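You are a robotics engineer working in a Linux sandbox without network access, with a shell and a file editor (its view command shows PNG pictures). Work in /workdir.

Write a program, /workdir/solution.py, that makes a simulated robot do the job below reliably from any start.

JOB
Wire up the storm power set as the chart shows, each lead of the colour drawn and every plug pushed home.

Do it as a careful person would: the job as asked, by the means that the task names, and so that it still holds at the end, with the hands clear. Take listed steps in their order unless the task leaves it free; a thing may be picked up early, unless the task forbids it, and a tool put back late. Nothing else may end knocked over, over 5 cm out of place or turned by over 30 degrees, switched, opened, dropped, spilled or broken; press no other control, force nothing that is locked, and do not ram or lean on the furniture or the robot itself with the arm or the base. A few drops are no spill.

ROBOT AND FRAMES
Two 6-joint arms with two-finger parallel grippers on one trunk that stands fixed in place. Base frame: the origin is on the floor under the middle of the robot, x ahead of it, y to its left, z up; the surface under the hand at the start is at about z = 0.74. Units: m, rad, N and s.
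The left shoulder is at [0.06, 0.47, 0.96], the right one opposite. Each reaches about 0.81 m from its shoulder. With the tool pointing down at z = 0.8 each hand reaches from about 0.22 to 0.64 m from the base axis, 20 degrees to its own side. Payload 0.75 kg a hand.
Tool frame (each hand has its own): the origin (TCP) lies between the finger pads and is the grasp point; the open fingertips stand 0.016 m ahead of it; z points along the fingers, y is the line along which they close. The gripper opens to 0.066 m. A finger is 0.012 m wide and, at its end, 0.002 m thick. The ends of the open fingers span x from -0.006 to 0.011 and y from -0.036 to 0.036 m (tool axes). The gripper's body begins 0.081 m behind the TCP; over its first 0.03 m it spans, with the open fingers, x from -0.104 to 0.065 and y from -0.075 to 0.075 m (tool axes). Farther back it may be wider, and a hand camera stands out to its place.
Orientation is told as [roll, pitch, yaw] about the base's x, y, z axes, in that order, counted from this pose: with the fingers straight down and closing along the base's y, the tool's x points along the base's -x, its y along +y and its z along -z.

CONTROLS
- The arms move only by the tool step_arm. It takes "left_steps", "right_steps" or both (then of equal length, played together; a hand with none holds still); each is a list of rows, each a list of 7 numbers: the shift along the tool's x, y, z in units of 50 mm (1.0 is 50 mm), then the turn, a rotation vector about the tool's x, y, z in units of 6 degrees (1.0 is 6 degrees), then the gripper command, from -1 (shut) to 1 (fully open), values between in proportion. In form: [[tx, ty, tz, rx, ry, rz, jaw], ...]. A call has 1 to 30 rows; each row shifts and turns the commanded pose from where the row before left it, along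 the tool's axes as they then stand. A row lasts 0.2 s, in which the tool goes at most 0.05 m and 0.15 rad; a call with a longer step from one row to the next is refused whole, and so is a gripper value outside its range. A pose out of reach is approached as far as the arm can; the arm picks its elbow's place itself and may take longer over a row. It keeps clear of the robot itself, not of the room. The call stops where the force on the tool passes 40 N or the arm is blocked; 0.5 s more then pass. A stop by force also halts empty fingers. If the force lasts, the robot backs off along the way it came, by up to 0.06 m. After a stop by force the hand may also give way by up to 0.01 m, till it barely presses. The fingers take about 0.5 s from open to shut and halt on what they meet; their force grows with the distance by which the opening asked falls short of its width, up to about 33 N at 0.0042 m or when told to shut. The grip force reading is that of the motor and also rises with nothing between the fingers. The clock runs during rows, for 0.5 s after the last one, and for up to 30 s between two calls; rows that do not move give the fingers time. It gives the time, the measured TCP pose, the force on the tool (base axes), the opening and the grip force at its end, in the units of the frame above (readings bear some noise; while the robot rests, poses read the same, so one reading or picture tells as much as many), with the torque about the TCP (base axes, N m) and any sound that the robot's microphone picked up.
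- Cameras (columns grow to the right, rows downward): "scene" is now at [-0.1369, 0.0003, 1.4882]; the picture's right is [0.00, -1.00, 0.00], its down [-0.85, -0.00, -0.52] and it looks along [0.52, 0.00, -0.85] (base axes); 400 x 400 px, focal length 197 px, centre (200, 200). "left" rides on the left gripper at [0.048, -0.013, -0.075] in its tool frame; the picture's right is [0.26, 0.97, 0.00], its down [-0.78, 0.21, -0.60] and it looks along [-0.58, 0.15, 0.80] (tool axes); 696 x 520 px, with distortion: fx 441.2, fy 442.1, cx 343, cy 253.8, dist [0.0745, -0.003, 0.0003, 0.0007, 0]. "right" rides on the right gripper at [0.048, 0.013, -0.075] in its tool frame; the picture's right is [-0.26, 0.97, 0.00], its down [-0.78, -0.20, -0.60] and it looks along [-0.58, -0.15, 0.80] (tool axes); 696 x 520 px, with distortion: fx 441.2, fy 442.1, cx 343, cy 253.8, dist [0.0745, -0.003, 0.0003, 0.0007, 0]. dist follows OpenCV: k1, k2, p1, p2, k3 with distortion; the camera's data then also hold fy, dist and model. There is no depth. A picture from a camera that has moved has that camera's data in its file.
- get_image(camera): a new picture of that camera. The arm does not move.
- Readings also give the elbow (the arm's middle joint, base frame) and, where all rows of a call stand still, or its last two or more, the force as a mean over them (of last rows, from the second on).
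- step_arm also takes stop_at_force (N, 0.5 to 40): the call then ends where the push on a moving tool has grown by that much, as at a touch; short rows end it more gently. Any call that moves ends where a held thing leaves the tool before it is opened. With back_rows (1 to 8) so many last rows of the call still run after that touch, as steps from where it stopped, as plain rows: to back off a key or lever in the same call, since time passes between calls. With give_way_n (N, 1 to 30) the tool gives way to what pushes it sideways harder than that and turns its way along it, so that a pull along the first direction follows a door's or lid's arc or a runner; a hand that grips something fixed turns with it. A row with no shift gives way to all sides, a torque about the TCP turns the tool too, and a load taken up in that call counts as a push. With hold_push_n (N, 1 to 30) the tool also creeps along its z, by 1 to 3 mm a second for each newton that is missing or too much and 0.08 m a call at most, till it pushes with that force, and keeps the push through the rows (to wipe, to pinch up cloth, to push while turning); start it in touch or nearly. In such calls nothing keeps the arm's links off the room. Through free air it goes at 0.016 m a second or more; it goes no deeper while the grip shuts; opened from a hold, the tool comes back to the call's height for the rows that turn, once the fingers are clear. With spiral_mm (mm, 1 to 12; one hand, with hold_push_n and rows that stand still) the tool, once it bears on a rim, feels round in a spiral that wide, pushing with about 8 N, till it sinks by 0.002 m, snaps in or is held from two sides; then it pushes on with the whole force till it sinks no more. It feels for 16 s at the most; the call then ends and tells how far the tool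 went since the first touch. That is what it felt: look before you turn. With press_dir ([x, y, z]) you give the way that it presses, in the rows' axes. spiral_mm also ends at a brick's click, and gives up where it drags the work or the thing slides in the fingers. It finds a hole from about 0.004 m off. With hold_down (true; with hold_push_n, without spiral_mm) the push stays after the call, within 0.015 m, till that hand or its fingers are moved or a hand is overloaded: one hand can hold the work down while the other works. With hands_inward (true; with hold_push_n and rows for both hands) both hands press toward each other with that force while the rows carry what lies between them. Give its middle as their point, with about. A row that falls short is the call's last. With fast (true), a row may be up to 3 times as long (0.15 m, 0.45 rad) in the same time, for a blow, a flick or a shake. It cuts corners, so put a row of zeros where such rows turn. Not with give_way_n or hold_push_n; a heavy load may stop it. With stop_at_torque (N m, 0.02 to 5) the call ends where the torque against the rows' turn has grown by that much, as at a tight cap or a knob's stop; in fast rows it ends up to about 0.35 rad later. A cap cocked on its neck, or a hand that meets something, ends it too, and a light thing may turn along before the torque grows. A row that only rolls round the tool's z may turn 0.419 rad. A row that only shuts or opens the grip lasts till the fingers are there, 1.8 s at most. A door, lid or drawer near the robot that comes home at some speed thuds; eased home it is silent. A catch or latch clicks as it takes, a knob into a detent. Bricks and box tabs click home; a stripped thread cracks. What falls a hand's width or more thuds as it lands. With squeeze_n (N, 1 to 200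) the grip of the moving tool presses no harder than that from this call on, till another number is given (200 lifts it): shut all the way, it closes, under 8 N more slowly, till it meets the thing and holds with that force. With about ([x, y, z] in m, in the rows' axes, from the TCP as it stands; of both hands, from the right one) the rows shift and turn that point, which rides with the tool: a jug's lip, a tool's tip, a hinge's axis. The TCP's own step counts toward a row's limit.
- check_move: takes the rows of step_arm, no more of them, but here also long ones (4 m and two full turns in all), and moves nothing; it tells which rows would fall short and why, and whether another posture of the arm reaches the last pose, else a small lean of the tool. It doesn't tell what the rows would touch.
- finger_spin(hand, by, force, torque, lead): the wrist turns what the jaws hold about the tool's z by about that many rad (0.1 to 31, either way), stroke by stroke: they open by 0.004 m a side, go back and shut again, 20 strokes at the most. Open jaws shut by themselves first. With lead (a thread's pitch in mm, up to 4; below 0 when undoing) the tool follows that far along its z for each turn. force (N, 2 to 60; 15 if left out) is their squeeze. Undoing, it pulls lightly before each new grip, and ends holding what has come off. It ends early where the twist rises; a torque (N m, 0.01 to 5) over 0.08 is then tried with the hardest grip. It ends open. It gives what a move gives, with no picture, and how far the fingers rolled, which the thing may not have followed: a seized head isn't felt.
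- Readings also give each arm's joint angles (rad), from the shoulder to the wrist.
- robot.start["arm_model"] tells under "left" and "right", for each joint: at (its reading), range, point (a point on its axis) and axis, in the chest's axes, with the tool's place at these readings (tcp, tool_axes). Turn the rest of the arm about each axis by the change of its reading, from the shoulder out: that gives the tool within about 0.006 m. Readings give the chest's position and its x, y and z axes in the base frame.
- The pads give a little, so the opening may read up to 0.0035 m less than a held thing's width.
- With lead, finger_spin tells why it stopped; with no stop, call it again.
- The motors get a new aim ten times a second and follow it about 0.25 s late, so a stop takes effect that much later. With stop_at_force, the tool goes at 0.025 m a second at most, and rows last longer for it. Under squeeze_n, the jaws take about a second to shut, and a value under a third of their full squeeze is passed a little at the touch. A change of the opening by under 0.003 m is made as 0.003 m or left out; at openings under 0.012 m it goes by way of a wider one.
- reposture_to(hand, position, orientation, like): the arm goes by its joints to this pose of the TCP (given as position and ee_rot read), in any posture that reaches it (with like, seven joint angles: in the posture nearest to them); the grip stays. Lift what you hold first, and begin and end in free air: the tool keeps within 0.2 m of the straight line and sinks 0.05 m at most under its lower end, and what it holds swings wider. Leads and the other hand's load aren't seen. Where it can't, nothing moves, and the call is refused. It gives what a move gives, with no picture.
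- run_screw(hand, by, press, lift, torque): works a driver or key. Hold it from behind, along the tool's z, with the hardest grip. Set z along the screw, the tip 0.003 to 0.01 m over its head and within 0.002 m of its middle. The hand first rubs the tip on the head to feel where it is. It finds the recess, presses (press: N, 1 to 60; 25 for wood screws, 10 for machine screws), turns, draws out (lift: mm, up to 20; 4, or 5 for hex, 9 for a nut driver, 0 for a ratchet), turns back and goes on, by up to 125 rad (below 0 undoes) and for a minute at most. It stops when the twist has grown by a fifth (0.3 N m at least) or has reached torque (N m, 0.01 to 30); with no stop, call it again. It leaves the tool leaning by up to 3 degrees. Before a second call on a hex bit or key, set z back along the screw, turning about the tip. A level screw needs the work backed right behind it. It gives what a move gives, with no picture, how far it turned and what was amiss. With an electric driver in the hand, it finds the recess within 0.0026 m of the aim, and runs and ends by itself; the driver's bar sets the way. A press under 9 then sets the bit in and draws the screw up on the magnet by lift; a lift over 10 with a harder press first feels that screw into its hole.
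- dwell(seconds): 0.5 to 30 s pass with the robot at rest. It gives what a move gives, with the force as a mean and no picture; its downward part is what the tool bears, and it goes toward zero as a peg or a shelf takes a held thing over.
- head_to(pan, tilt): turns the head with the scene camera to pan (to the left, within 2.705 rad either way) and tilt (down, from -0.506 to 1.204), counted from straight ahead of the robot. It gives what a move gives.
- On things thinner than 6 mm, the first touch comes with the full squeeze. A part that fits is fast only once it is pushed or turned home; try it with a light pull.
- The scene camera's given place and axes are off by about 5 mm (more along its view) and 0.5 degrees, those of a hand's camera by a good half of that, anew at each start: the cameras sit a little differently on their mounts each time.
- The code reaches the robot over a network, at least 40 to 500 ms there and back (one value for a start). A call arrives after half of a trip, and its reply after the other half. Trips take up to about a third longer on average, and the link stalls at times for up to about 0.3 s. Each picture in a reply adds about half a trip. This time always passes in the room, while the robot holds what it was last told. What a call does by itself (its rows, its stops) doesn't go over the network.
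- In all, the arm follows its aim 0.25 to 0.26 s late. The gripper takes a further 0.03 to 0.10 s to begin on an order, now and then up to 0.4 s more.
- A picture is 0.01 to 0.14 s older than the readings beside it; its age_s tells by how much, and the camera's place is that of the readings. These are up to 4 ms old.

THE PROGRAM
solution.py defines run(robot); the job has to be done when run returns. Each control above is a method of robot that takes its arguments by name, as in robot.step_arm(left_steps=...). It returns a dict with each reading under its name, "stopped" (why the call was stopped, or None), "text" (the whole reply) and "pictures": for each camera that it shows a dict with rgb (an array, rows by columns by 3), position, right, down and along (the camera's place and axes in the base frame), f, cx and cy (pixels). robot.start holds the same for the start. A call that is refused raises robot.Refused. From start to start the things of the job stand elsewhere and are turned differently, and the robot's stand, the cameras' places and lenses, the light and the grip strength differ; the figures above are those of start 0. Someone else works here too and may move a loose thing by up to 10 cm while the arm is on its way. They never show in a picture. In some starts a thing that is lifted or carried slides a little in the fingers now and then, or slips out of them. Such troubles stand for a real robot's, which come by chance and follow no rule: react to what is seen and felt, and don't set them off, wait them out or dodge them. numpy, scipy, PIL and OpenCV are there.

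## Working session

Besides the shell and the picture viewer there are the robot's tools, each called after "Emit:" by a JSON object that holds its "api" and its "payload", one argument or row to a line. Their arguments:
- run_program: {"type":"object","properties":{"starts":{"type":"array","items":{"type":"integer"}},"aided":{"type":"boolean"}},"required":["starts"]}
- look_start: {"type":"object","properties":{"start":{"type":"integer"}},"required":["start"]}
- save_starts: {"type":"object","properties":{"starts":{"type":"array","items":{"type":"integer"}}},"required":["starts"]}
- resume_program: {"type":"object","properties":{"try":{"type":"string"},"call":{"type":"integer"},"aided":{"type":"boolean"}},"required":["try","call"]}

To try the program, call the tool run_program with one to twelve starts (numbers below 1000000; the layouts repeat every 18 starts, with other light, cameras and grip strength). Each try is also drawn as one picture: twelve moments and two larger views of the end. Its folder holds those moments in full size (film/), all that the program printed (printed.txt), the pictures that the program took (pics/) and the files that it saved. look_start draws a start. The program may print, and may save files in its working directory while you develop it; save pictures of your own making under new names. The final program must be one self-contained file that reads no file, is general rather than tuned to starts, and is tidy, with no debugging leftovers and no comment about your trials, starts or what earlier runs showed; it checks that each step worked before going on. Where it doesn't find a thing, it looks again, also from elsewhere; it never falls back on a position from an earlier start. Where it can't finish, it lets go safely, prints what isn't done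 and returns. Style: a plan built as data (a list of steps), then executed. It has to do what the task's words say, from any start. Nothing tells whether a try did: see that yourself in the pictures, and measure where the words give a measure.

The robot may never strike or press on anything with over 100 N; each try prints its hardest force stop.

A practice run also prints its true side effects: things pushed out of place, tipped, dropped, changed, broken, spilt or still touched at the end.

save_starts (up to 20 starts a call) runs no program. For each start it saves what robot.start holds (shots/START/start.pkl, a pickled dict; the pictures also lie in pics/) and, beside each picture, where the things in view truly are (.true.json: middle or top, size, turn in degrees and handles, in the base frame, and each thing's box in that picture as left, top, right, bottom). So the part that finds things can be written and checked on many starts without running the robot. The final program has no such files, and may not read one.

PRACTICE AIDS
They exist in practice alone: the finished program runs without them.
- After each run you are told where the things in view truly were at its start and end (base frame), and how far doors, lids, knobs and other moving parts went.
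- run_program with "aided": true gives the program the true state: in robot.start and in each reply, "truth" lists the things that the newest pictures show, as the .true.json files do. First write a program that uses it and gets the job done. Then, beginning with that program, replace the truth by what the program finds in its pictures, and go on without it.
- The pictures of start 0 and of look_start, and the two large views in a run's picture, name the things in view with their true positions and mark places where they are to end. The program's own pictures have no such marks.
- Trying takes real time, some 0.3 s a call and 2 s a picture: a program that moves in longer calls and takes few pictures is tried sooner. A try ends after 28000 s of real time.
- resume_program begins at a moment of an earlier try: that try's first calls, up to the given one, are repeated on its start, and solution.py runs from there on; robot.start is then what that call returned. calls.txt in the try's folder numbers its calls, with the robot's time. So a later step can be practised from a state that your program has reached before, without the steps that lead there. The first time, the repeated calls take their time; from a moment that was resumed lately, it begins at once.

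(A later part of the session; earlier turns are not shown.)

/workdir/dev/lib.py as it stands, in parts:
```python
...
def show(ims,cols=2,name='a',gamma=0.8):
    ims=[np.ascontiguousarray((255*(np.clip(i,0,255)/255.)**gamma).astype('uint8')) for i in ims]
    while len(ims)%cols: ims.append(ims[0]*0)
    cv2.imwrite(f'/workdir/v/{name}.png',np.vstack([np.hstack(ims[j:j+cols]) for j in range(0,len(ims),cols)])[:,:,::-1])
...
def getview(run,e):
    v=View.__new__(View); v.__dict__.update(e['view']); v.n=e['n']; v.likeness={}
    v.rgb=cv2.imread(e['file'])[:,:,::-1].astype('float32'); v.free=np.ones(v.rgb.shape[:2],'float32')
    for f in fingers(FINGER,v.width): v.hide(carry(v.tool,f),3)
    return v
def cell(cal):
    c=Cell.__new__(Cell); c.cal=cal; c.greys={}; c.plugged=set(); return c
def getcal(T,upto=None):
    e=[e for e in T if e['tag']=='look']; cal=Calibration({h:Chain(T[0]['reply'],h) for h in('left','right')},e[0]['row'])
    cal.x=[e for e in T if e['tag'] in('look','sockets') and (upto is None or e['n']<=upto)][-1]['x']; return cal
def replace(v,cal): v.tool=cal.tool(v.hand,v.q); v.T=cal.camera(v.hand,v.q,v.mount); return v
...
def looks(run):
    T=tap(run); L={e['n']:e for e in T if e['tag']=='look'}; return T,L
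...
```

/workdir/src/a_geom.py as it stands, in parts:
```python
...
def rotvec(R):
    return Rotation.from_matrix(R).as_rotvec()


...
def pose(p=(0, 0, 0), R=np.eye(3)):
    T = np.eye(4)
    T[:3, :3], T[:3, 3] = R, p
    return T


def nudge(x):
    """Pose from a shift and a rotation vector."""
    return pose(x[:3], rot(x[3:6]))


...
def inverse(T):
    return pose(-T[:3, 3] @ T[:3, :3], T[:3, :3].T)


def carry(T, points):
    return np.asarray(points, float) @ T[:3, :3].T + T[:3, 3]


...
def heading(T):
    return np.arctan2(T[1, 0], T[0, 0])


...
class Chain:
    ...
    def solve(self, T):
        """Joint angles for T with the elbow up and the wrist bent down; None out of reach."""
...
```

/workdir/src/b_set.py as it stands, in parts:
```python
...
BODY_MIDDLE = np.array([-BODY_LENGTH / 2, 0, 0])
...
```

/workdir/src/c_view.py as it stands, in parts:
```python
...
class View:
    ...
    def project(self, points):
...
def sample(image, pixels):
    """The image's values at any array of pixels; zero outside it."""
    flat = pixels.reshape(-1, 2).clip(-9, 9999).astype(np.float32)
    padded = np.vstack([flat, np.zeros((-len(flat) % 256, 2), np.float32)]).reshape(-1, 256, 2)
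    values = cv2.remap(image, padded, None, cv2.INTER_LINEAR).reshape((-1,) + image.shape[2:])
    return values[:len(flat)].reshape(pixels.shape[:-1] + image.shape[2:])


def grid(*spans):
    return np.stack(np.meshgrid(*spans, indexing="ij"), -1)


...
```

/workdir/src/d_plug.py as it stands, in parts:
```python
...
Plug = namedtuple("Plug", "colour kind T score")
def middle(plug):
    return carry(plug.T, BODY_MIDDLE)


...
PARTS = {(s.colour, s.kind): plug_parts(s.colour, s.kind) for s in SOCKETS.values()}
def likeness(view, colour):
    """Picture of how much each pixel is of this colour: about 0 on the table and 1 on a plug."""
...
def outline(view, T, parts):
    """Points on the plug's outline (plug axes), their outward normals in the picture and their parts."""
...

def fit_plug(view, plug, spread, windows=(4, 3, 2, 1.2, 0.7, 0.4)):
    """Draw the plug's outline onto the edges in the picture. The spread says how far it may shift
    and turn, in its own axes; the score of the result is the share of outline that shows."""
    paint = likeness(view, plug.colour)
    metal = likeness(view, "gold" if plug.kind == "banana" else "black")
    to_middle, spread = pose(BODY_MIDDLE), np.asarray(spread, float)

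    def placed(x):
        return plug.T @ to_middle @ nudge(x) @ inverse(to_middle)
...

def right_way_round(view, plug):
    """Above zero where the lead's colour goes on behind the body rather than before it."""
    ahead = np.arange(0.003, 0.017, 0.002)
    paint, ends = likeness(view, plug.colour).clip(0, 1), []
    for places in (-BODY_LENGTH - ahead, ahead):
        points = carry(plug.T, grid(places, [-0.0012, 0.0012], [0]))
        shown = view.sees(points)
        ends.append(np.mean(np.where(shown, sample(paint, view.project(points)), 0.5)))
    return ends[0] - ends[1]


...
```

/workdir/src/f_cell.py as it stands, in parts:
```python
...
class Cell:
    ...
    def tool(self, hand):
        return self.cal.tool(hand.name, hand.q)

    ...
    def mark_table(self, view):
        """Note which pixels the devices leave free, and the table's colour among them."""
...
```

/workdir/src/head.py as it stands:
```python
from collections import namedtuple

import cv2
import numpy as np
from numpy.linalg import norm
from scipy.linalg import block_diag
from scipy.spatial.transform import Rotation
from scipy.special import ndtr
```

View /workdir/v/a.png

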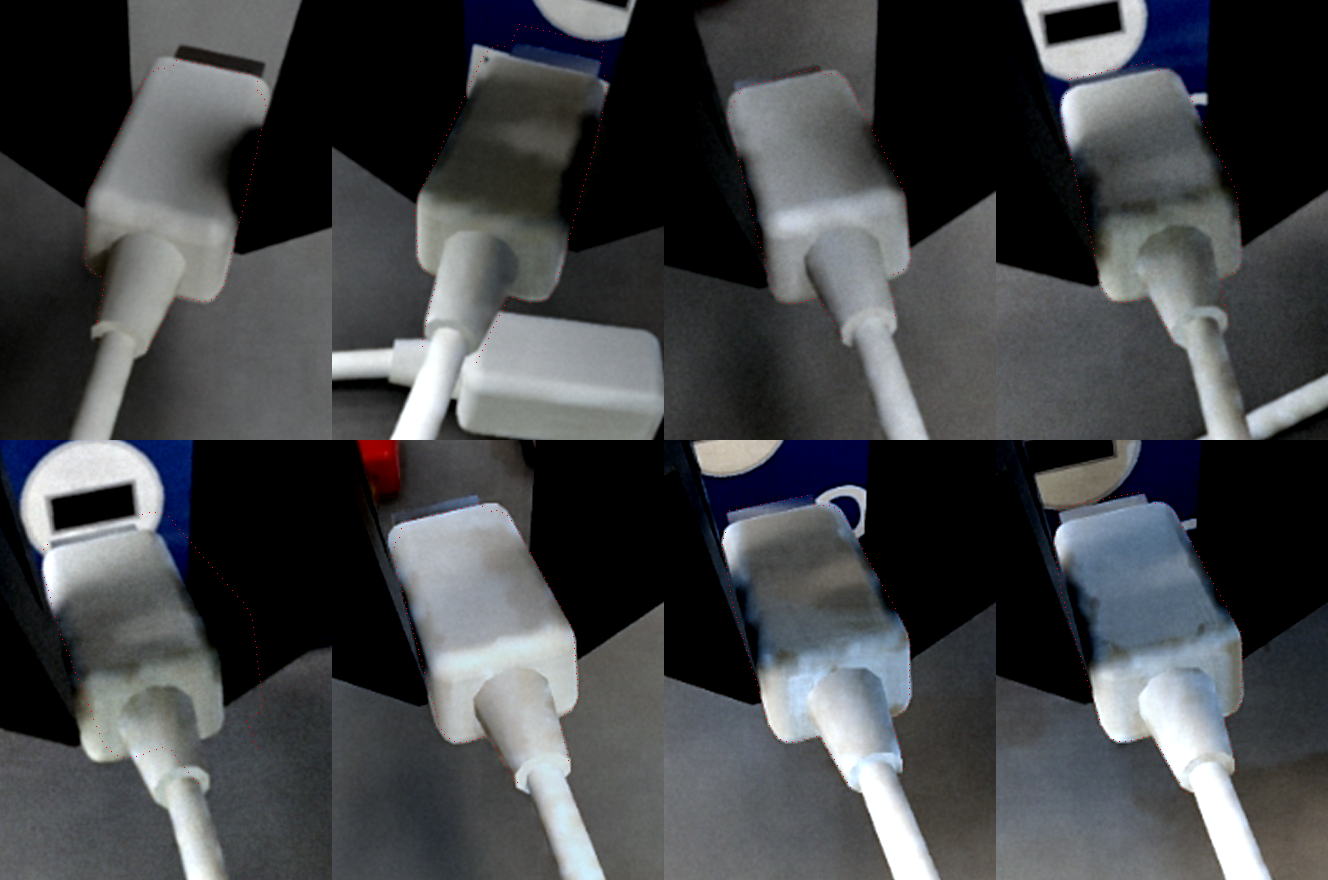

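```bash
cd /workdir && python3 - <<'E'
import re
s=open('src/d_plug.py').read()
old=s[s.index('def fit_plug('):s.index('def right_way_round')]
new='''def colour_steps(view, plug, probes, part):
    """How much the plug's own colours fall off outward along each line of probes."""
    metal = likeness(view, "gold" if plug.kind == "banana" else "black")
    across = np.where(part[:, None] == 2, sample(metal, probes), sample(likeness(view, plug.colour), probes))
    drop = across[:, :-6] - across[:, 6:]
    return drop if plug.kind == "banana" else np.where(part[:, None] == 2, abs(drop), drop)


def any_steps(view, plug, probes, part):
    """How much the picture changes along each line of probes: for a white plug in the hand's shadow."""
    across = np.log(sample(view.soft, probes) + 25)
    return np.tanh(norm(across[:, :-6] - across[:, 6:], axis=-1) / 0.6) * 0.8


def fit_plug(view, plug, spread, windows=(4, 3, 2, 1.2, 0.7, 0.4), steps=colour_steps):
    """Draw the plug's outline onto the edges in the picture. The spread says how far it may shift
    and turn, in its own axes; the score of the result is the share of outline that shows."""
    to_middle, spread = pose(BODY_MIDDLE), np.asarray(spread, float)

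    def placed(x):
        return plug.T @ to_middle @ nudge(x) @ inverse(to_middle)

    x = np.zeros(6)
    scale = view.f[0] / norm(middle(plug) - view.T[:3, 3])
    for window in np.maximum(np.array(windows) * 0.001 * scale, 2.0):
        points, normals, part = outline(view, placed(x), PARTS[plug[:2]])
        pixels = view.project(carry(placed(x), points))
        shown = np.minimum(sample(view.free, pixels + 2 * normals), sample(view.free, pixels - 2 * normals)) > 0.9
        if shown.sum() < 0.2 * len(shown) + 10:
            return plug._replace(score=0.0)
        hidden = np.bincount(part[~shown], minlength=3)
        points, normals, part, pixels = points[shown], normals[shown], part[shown], pixels[shown]
        offsets = np.arange(-2 * int(window) - 4, 2 * int(window) + 5) / 2
        drop, offsets = steps(view, plug, pixels[:, None] + normals[:, None] * offsets[:, None], part), offsets[3:-3]
        rows = np.arange(len(drop))
        best = (drop * np.exp(-0.5 * (offsets / window) ** 2))[:, 1:-1].argmax(1) + 1
        low, top, high = drop[rows, best - 1], drop[rows, best], drop[rows, best + 1]
        error = offsets[best] + (0.25 * (high - low) / np.maximum(2 * top - low - high, 1e-3)).clip(-0.5, 0.5)
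        strength = ((top - 0.05) / 0.25).clip(0, 1)
        trust = strength * np.where((part == 2) & (plug.kind != "banana"), 0.3, 1)
        moved = view.project([carry(placed(x + step), points) for step in 1e-5 * np.eye(6)])
        J = np.sum((moved - pixels) * normals, -1).T / 1e-5
        step = np.zeros(6)
        for _ in range(3):
            weight = trust / (1 + ((error - J @ step) / (0.5 * window)) ** 2) / max(1.0, 0.3 * window) ** 2
            step = np.linalg.solve((J.T * weight) @ J + np.diag(spread ** -2), (J.T * weight) @ error - x / spread ** 2)
        x = x + step
    agree = strength * np.exp(-0.5 * ((error - J @ step) / max(0.9, 0.0003 * scale)) ** 2)
    shares = (np.bincount(part, agree, 3) + 0.5 * hidden + 0.5) / (np.bincount(part, minlength=3) + hidden + 1)
    score = shares @ ([0.5, 0.25, 0.25] if plug.kind == "banana" else [0.6, 0.3, 0.1])
    if steps is colour_steps:
        inside = view.project(carry(placed(x), grid(np.linspace(-0.034, -0.003, 12), [-0.002, 0.002], [0])))
        filled = np.percentile(sample(likeness(view, plug.colour), inside), 70)
        score *= np.clip(filled / (0.25 if plug.colour == "white" else 0.6), 0, 1)
    return plug._replace(T=placed(x), score=score)


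'''
open('src/d_plug.py','w').write(s.replace(old,new))
E
cat > dev/t34.py <<'E'
from lib import *
ims=[]
for run in ('011_start1','011_start8','011_start12'):
    T,L=looks(run); cal=getcal(T); c=cell(cal); g=None
    for e in T:
        if e['tag']!='held' or e['held'][0]!='white' or e['what'] in('end',): continue
        v=getview(run,L[e['n']]); c.mark_table(v); v.free[:]=1; v.soft=cv2.GaussianBlur(v.rgb,(0,0),0.8)
        if g is None: g=Plug(*e['guess'])
        G=g._replace(T=v.tool@g.T); t=time.time()
        F=[fit_plug(v,G._replace(T=G.T@pose([x,a,b])),[0.003,0.003,0.003,0.03,0.08,0.03],(2,1.5,1,0.7,0.4,0.4),any_steps) for x in (-0.003,0.001) for a in(-.0015,.0015) for b in(-.003,0,.003)]
        f=max(F,key=lambda f:f.score); d=inverse(G.T@pose(BODY_MIDDLE))@f.T@pose(BODY_MIDDLE)
        print(run,e['n'],e['what'],v.hand,'%.2f'%f.score,d[:3,3]*1e3,np.degrees(rotvec(d[:3,:3])),'tip',carry(inverse(G.T)@f.T,[.009,0,0])*1e3,np.sort([x.score for x in F])[::-1][:6],'%.2f'%(time.time()-t))
        c0=v.project(carry(G.T,[-0.022,0,0])); k=1.9; o=c0-np.array([166,220])/k
        im=cv2.warpAffine(v.rgb,np.array([[k,0,(.5-o[0])*k-.5],[0,k,(.5-o[1])*k-.5]]),(332,440),flags=cv2.INTER_CUBIC); im=(im-v.grey*0.15)/v.grey*170
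        P,n,_=outline(v,f.T,PARTS[f[:2]])
        for u in ((v.project(carry(f.T,P))-o+.5)*k-.5): cv2.circle(im,tuple(map(int,u.round())),1,(255,0,0),-1)
        if e['what'] in('lift','s30','s15'): ims.append(im[::-1,::-1])
show([ims[i] for i in (0,1,3,4,5,6,7,8)],4,gamma=1)
E
cd dev && rm -f ../v/a.png && python3 t34.py
```

```text
011_start1 33 lift left 0.81 [-2.55 -0.85 -1.26] [1.61 1.3  0.17] tip [ 6.44 -0.77 -1.78] [0.81 0.8  0.8  0.8  0.8  0.79] 0.35
011_start1 36 s30 left 0.86 [-3.71 -0.87 -0.42] [ 2.26  0.76 -0.61] tip [ 5.29 -1.11 -0.73] [0.86 0.86 0.85 0.76 0.76 0.76] 0.36
011_start1 38 s15 left 0.91 [-3.59 -0.7  -0.9 ] [ 2.24  1.15 -0.3 ] tip [ 5.41 -0.81 -1.36] [0.91 0.91 0.86 0.86 0.86 0.85] 0.36
011_start1 40 s4 left 0.91 [-3.39 -0.87 -0.65] [ 1.68  0.44 -0.51] tip [ 5.61 -1.08 -0.83] [0.91 0.91 0.91 0.9  0.9  0.8 ] 0.35
011_start1 43 d6 left 0.90 [-3.67 -0.77 -0.6 ] [ 1.69  0.63 -0.37] tip [ 5.32 -0.91 -0.85] [0.9  0.9  0.89 0.89 0.89 0.89] 0.34
011_start8 32 lift right 0.72 [ 0.92  0.69 -0.29] [-1.55  1.98  0.01] tip [ 9.9   0.68 -1.08] [0.72 0.71 0.7  0.7  0.7  0.7 ] 0.33
011_start8 35 s30 right 0.78 [ 1.35  1.61 -0.24] [-1.19  1.92 -0.42] tip [10.33  1.43 -1.01] [0.78 0.78 0.78 0.77 0.77 0.76] 0.31
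011_start8 37 s15 right 0.80 [ 2.28  1.55 -0.81] [ 0.02 -0.9  -0.04] tip [11.28  1.54 -0.44] [0.8  0.79 0.79 0.79 0.79 0.79] 0.32
011_start8 39 s4 right 0.86 [ 1.38  1.54 -0.46] [-1.02  1.77 -0.38] tip [10.37  1.38 -1.17] [0.86 0.86 0.85 0.8  0.79 0.79] 0.42
011_start8 42 d6 right 0.84 [1.22 1.55 0.01] [-0.33  1.85 -0.14] tip [10.21  1.49 -0.73] [0.84 0.83 0.83 0.82 0.81 0.81] 0.36
011_start12 32 lift right 0.83 [-0.97  0.41 -1.48] [-1.17  2.46 -0.66] tip [ 8.01  0.13 -2.46] [0.83 0.81 0.81 0.81 0.8  0.76] 0.31
011_start12 35 s30 right 0.90 [-1.78  0.92 -0.86] [-1.31 -0.97 -0.51] tip [ 7.22  0.72 -0.47] [0.9  0.9  0.89 0.89 0.89 0.88] 0.38
011_start12 37 s15 right 0.91 [-2.23  0.45 -0.97] [-2.67 -0.46 -0.67] tip [ 6.77  0.18 -0.78] [0.91 0.9  0.9  0.9  0.9  0.9 ] 0.35
011_start12 39 s4 right 0.86 [-2.32  0.84 -1.01] [ 0.03 -0.83  0.07] tip [ 6.68  0.87 -0.68] [0.86 0.86 0.86 0.85 0.85 0.85] 0.31
011_start12 41 s4 right 0.89 [-2.15  0.65 -1.11] [-2.37 -0.82 -0.49] tip [ 6.85  0.46 -0.78] [0.89 0.89 0.89 0.88 0.88 0.87] 0.38
011_start12 43 s4 right 0.90 [-1.99  0.78 -1.05] [-2.48 -0.91 -0.61] tip [ 7.    0.54 -0.68] [0.9  0.9  0.88 0.88 0.88 0.83] 0.34
011_start12 46 d6 right 0.90 [-2.14  0.85 -0.8 ] [-1.88  0.25 -0.58] tip [ 6.86  0.62 -0.9 ] [0.9  0.89 0.89 0.89 0.89 0.88] 0.38
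```

View /workdir/v/a.png

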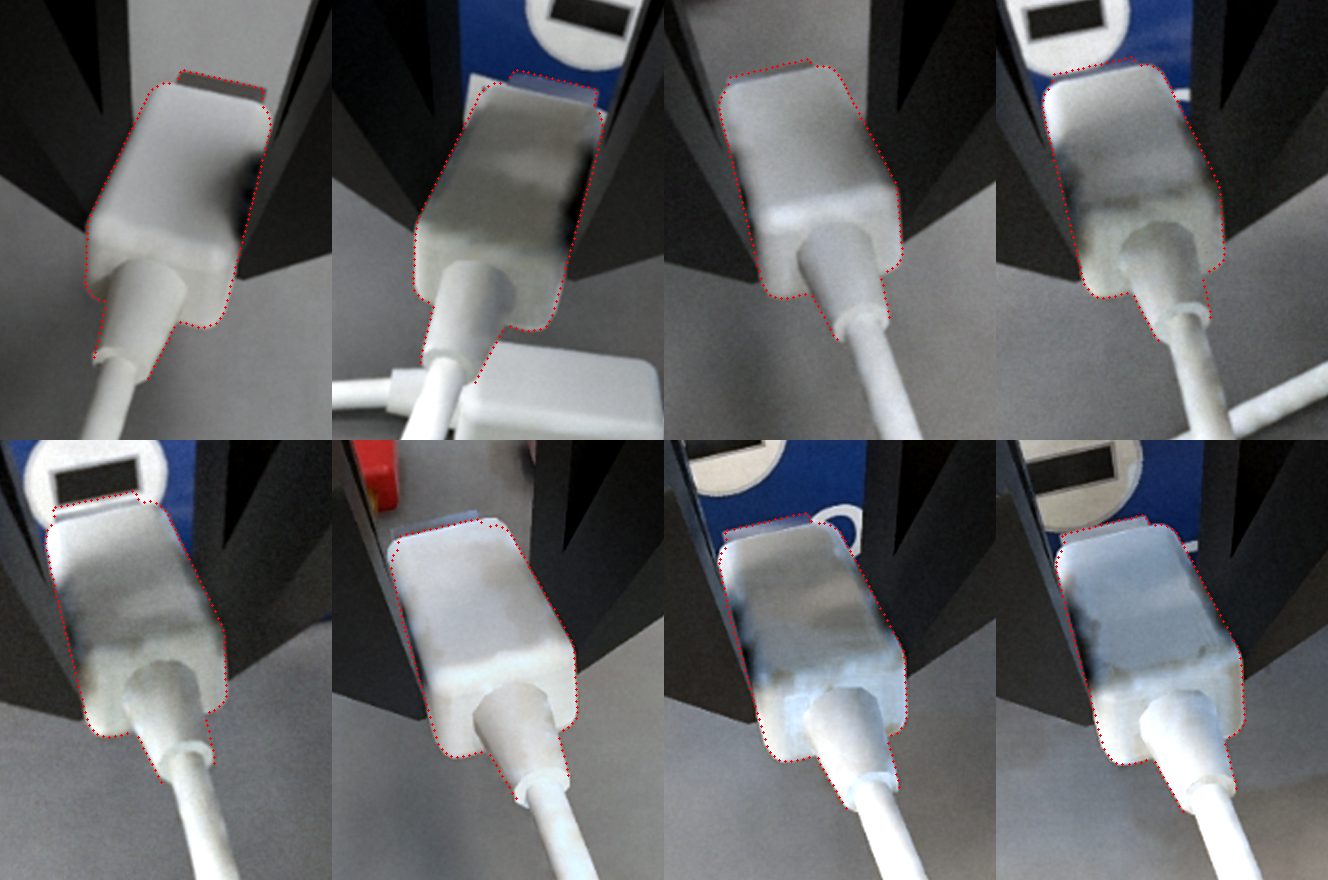

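```bash
cd /workdir/dev && cat t19.py && python3 - <<'E'
from lib import *
L=pickle.load(open('layouts.pkl','rb'))
print(type(L),len(L)); x=L[0] if isinstance(L,list) else list(L.values())[0]; print(str(x)[:900])
E
cat ../runs/015_start1/printed.txt | cut -c1-700 | head
```

```text
exec(open('/workdir/dev/lib.py').read())
L=pickle.load(open('/workdir/dev/layouts.pkl','rb'))
class R: pass
for st,(row,pl) in L.items():
    r=R(); r.start=start_of(st); c=Planner(r); c.cal=Calibration({n:h.chain for n,h in c.hands.items()},row)
    t0=time.time(); H={}
    for n in SOCKETS:
        c.plugged={m for m in SOCKETS if m!=n}; H[n]=c.holds(n)
    print(st,(row[:2,3]*1e3).round(),' '.join('%s:%s'%(n[:3]+n[-1],'%s%.2f/%.1f/%.2f'%(h[0][1].name[0],h[0][2],h[0][0],c.best_roll(h[0][1],inverse(grip_pose(h[0][2])),n)[1]) if h else 'NONE') for n,h in H.items()),'%.1fs'%(time.time()-t0))
    c.plugged=set(); o=[]
    for col,kind,T in pl:
        p=carry(inverse(row),carry(T,BODY_MIDDLE))
        for n,s in SOCKETS.items():
            if s.colour==col and s.kind==kind and (kind!='banana' or s.y*p[1]>0):
                cost,g=c.direct_grasp(T,kind,H[n])
                if cost>1.0+H[n][0][0] if H[n] else True:
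                    c2,g2=c.any_grasp(T,kind)
                    o.append('%s(%d,%d,%d)>%s %.1f'%(col[0],p[0]*1e3,p[1]*1e3,np.degrees(heading(T)),n,cost)+(' [%.1f %s %.1f %.2f %.1f]'%(c2,g2.hand.name[0],*g2[1:]) if g2 else ' NOGRASP'))
    print('      ',' ; '.join(o))
<class 'dict'> 18
(array([[ 1.  , -0.01,  0.  ,  0.54],
       [ 0.01,  1.  ,  0.  ,  0.01],
       [ 0.  ,  0.  ,  1.  ,  0.78],
       [ 0.  ,  0.  ,  0.  ,  1.  ]]), [('red', 'banana', array([[ 0.34,  0.94,  0.  ,  0.37],
       [-0.94,  0.34,  0.  ,  0.25],
       [ 0.  ,  0.  ,  1.  ,  0.75],
       [ 0.  ,  0.  ,  0.  ,  1.  ]])), ('red', 'banana', array([[ 0.34,  0.94,  0.  ,  0.32],
       [-0.94,  0.34,  0.  ,  0.23],
       [ 0.  ,  0.  ,  1.  ,  0.75],
       [ 0.  ,  0.  ,  0.  ,  1.  ]])), ('green', 'barrel', array([[ 0.22, -0.97,  0.  ,  0.44],
       [ 0.97,  0.22,  0.  ,  0.02],
       [ 0.  ,  0.  ,  1.  ,  0.75],
       [ 0.  ,  0.  ,  0.  ,  1.  ]])), ('green', 'barrel', array([[ 0.22, -0.97,  0.  ,  0.48],
       [ 0.97,  0.22,  0.  ,  0.01],
       [ 0.  ,  0.  ,  1.  ,  0.75],
       [ 0.  ,  0.  ,  0.  ,  1.  ]])), ('black', 'banana', array([[-0.36,  0.93,  0.  ,  0.47],
       [-0.
200.7 [ 1.7  1.2 -1.3] [-5.9, -7.0, 0.8] ['stops so far: 1, the hardest at 40 N']
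209.0 [19.5  0.7 -1.6] [-1.1, 1.0, 5.4] ['the right tool went since the first touch: [0.0176, -0.0021, 0.0001]', 'heard: snap', 'stops so far: 1, the hardest at 40 N', 'stopped in row 5 (right hand): it sank and bears again, or is held from two sides; the commanded pose is now the measured one']
```

```bash
cd /workdir/dev && python3 - <<'E'
from lib import *
L=pickle.load(open('layouts.pkl','rb'))
for st,(row,pl) in L.items():
    P=[(c[0]+(k[0] if c=='white' else ''),carry(inverse(row),carry(T,BODY_MIDDLE))*1e3,np.degrees(heading(T))) for c,k,T in pl]
    P.sort(key=lambda p:(p[0][0] if p[0][0] in 'wg' else 'a' if p[1][1]>0 else 'z',p[0]))
    print(st,'%d,%d |'%(row[0,3]*1e3,row[1,3]*1e3),' '.join('%s(%d,%d,%d)'%(c,p[0],p[1],h) for c,p,h in P))
E
```

```text
0 540,6 | b(-64,142,-111) b(-109,160,-111) r(-174,255,-70) r(-219,240,-70) g(-106,4,77) g(-59,-7,77) wb(-78,-138,-69) wu(-123,-155,-70) r(-63,-293,119) r(-20,-268,119)
1 495,-6 | b(-78,247,-89) b(-126,245,-89) r(-172,272,-71) r(-218,256,-71) g(-159,19,83) wb(-51,15,-112) wu(-96,32,-112) r(-102,-178,83) r(-55,-183,83)
2 545,53 | b(-97,193,-76) b(-132,157,-62) r(-189,171,-86) r(-237,170,-90) g(-214,54,72) g(-168,40,72) wb(-52,-46,-127) wu(-90,-18,-127) r(-104,-166,101) r(-57,-157,101)
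3 490,-48 | b(-100,226,-75) b(-147,214,-75) r(-193,236,-77) r(-240,225,-77) wb(-41,-97,-79) wu(-88,-106,-79) b(-201,-260,96) b(-153,-254,96) r(-29,-266,119)
4 539,-50 | b(-40,170,-95) b(-88,174,-95) r(-201,222,-89) r(-249,223,-89) g(-204,91,95) g(-156,95,95) wb(-81,-69,-83) wu(-129,-75,-83) r(-136,-201,94) r(-88,-199,94)
5 491,-48 | b(-35,265,-70) b(-80,248,-70) r(-204,179,-81) r(-252,172,-81) g(-217,80,96) wb(-61,25,-116) wu(-104,46,-116) b(-191,-187,126) r(-80,-181,103) r(-33,-170,103)
6 500,-149 | b(-106,181,-59) b(-148,158,-61) r(-206,227,-84) r(-256,224,-82) g(-128,-5,87) b(-236,-165,81) r(-91,-208,123)
7 546,3 | b(-75,147,-104) b(-122,159,-104) r(-181,171,-95) r(-229,175,-95) g(-243,-34,70) g(-198,-51,70) wb(-51,-92,-121) wu(-92,-66,-121) r(-111,-186,107) r(-64,-172,107)
8 495,-50 | b(-62,208,-113) b(-107,226,-113) r(-173,260,-117) r(-216,281,-117) g(-167,191,95) wb(-57,-31,-86) wu(-105,-35,-87) b(-213,-236,84) r(-98,-183,58) r(-62,-214,59)
9 550,-9 | b(-68,251,-114) b(-112,270,-114) r(-189,227,-81) g(-212,-18,80) wb(-48,-130,-102) wu(-95,-119,-102) b(-235,-174,80) b(-188,-182,80)
10 505,-104 | b(-91,201,-83) b(-137,192,-85) r(-209,250,-102) r(-250,262,-111) g(-239,133,109) g(-194,149,109) wb(-117,9,-91) wu(-166,11,-91) r(-100,-151,64) r(-57,-173,62)
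11 560,10 | b(-108,213,-117) b(-151,235,-117) g(-202,-41,76) wb(-63,-80,-55) wu(-101,-108,-55) b(-254,-243,94) b(-206,-240,94) r(-158,-256,114)
12 545,-104 | b(-85,251,-57) b(-125,225,-58) r(-202,194,-77) g(-187,66,105) wb(-63,-109,-79) wu(-109,-118,-79) b(-254,-152,86) b(-206,-155,86) r(-135,-233,91) r(-87,-232,91)
13 510,-94 | b(-45,116,-126) b(-84,145,-126) wb(-45,-129,-91) wu(-93,-127,-91) b(-221,-259,89) b(-173,-259,89) r(-134,-239,90) r(-86,-239,90)
14 550,-104 | b(-51,145,-108) b(-96,160,-108) r(-198,187,-88) r(-246,186,-88) g(-255,70,84) g(-207,64,84) wb(-64,1,-64) wu(-107,-19,-64) r(-155,-156,95) r(-107,-152,95)
15 560,-114 | b(-67,254,-63) b(-109,231,-65) r(-207,219,-90) r(-254,220,-95) g(-246,-27,117) g(-203,-5,117) wb(-51,-88,-105) wu(-97,-76,-105) r(-95,-199,128) r(-58,-169,128)
16 535,-89 | b(-22,187,-105) b(-68,199,-105) r(-186,167,-63) g(-214,-5,90) g(-166,-5,90) wb(-56,-26,-104) wu(-103,-15,-104) b(-221,-230,81) r(-54,-164,112) r(-9,-146,112)
17 540,45 | b(-42,195,-114) b(-86,215,-114) r(-174,180,-118) wb(-111,-15,-120) wu(-152,8,-120) b(-194,-167,79) b(-146,-175,79) r(-127,-251,117)
```

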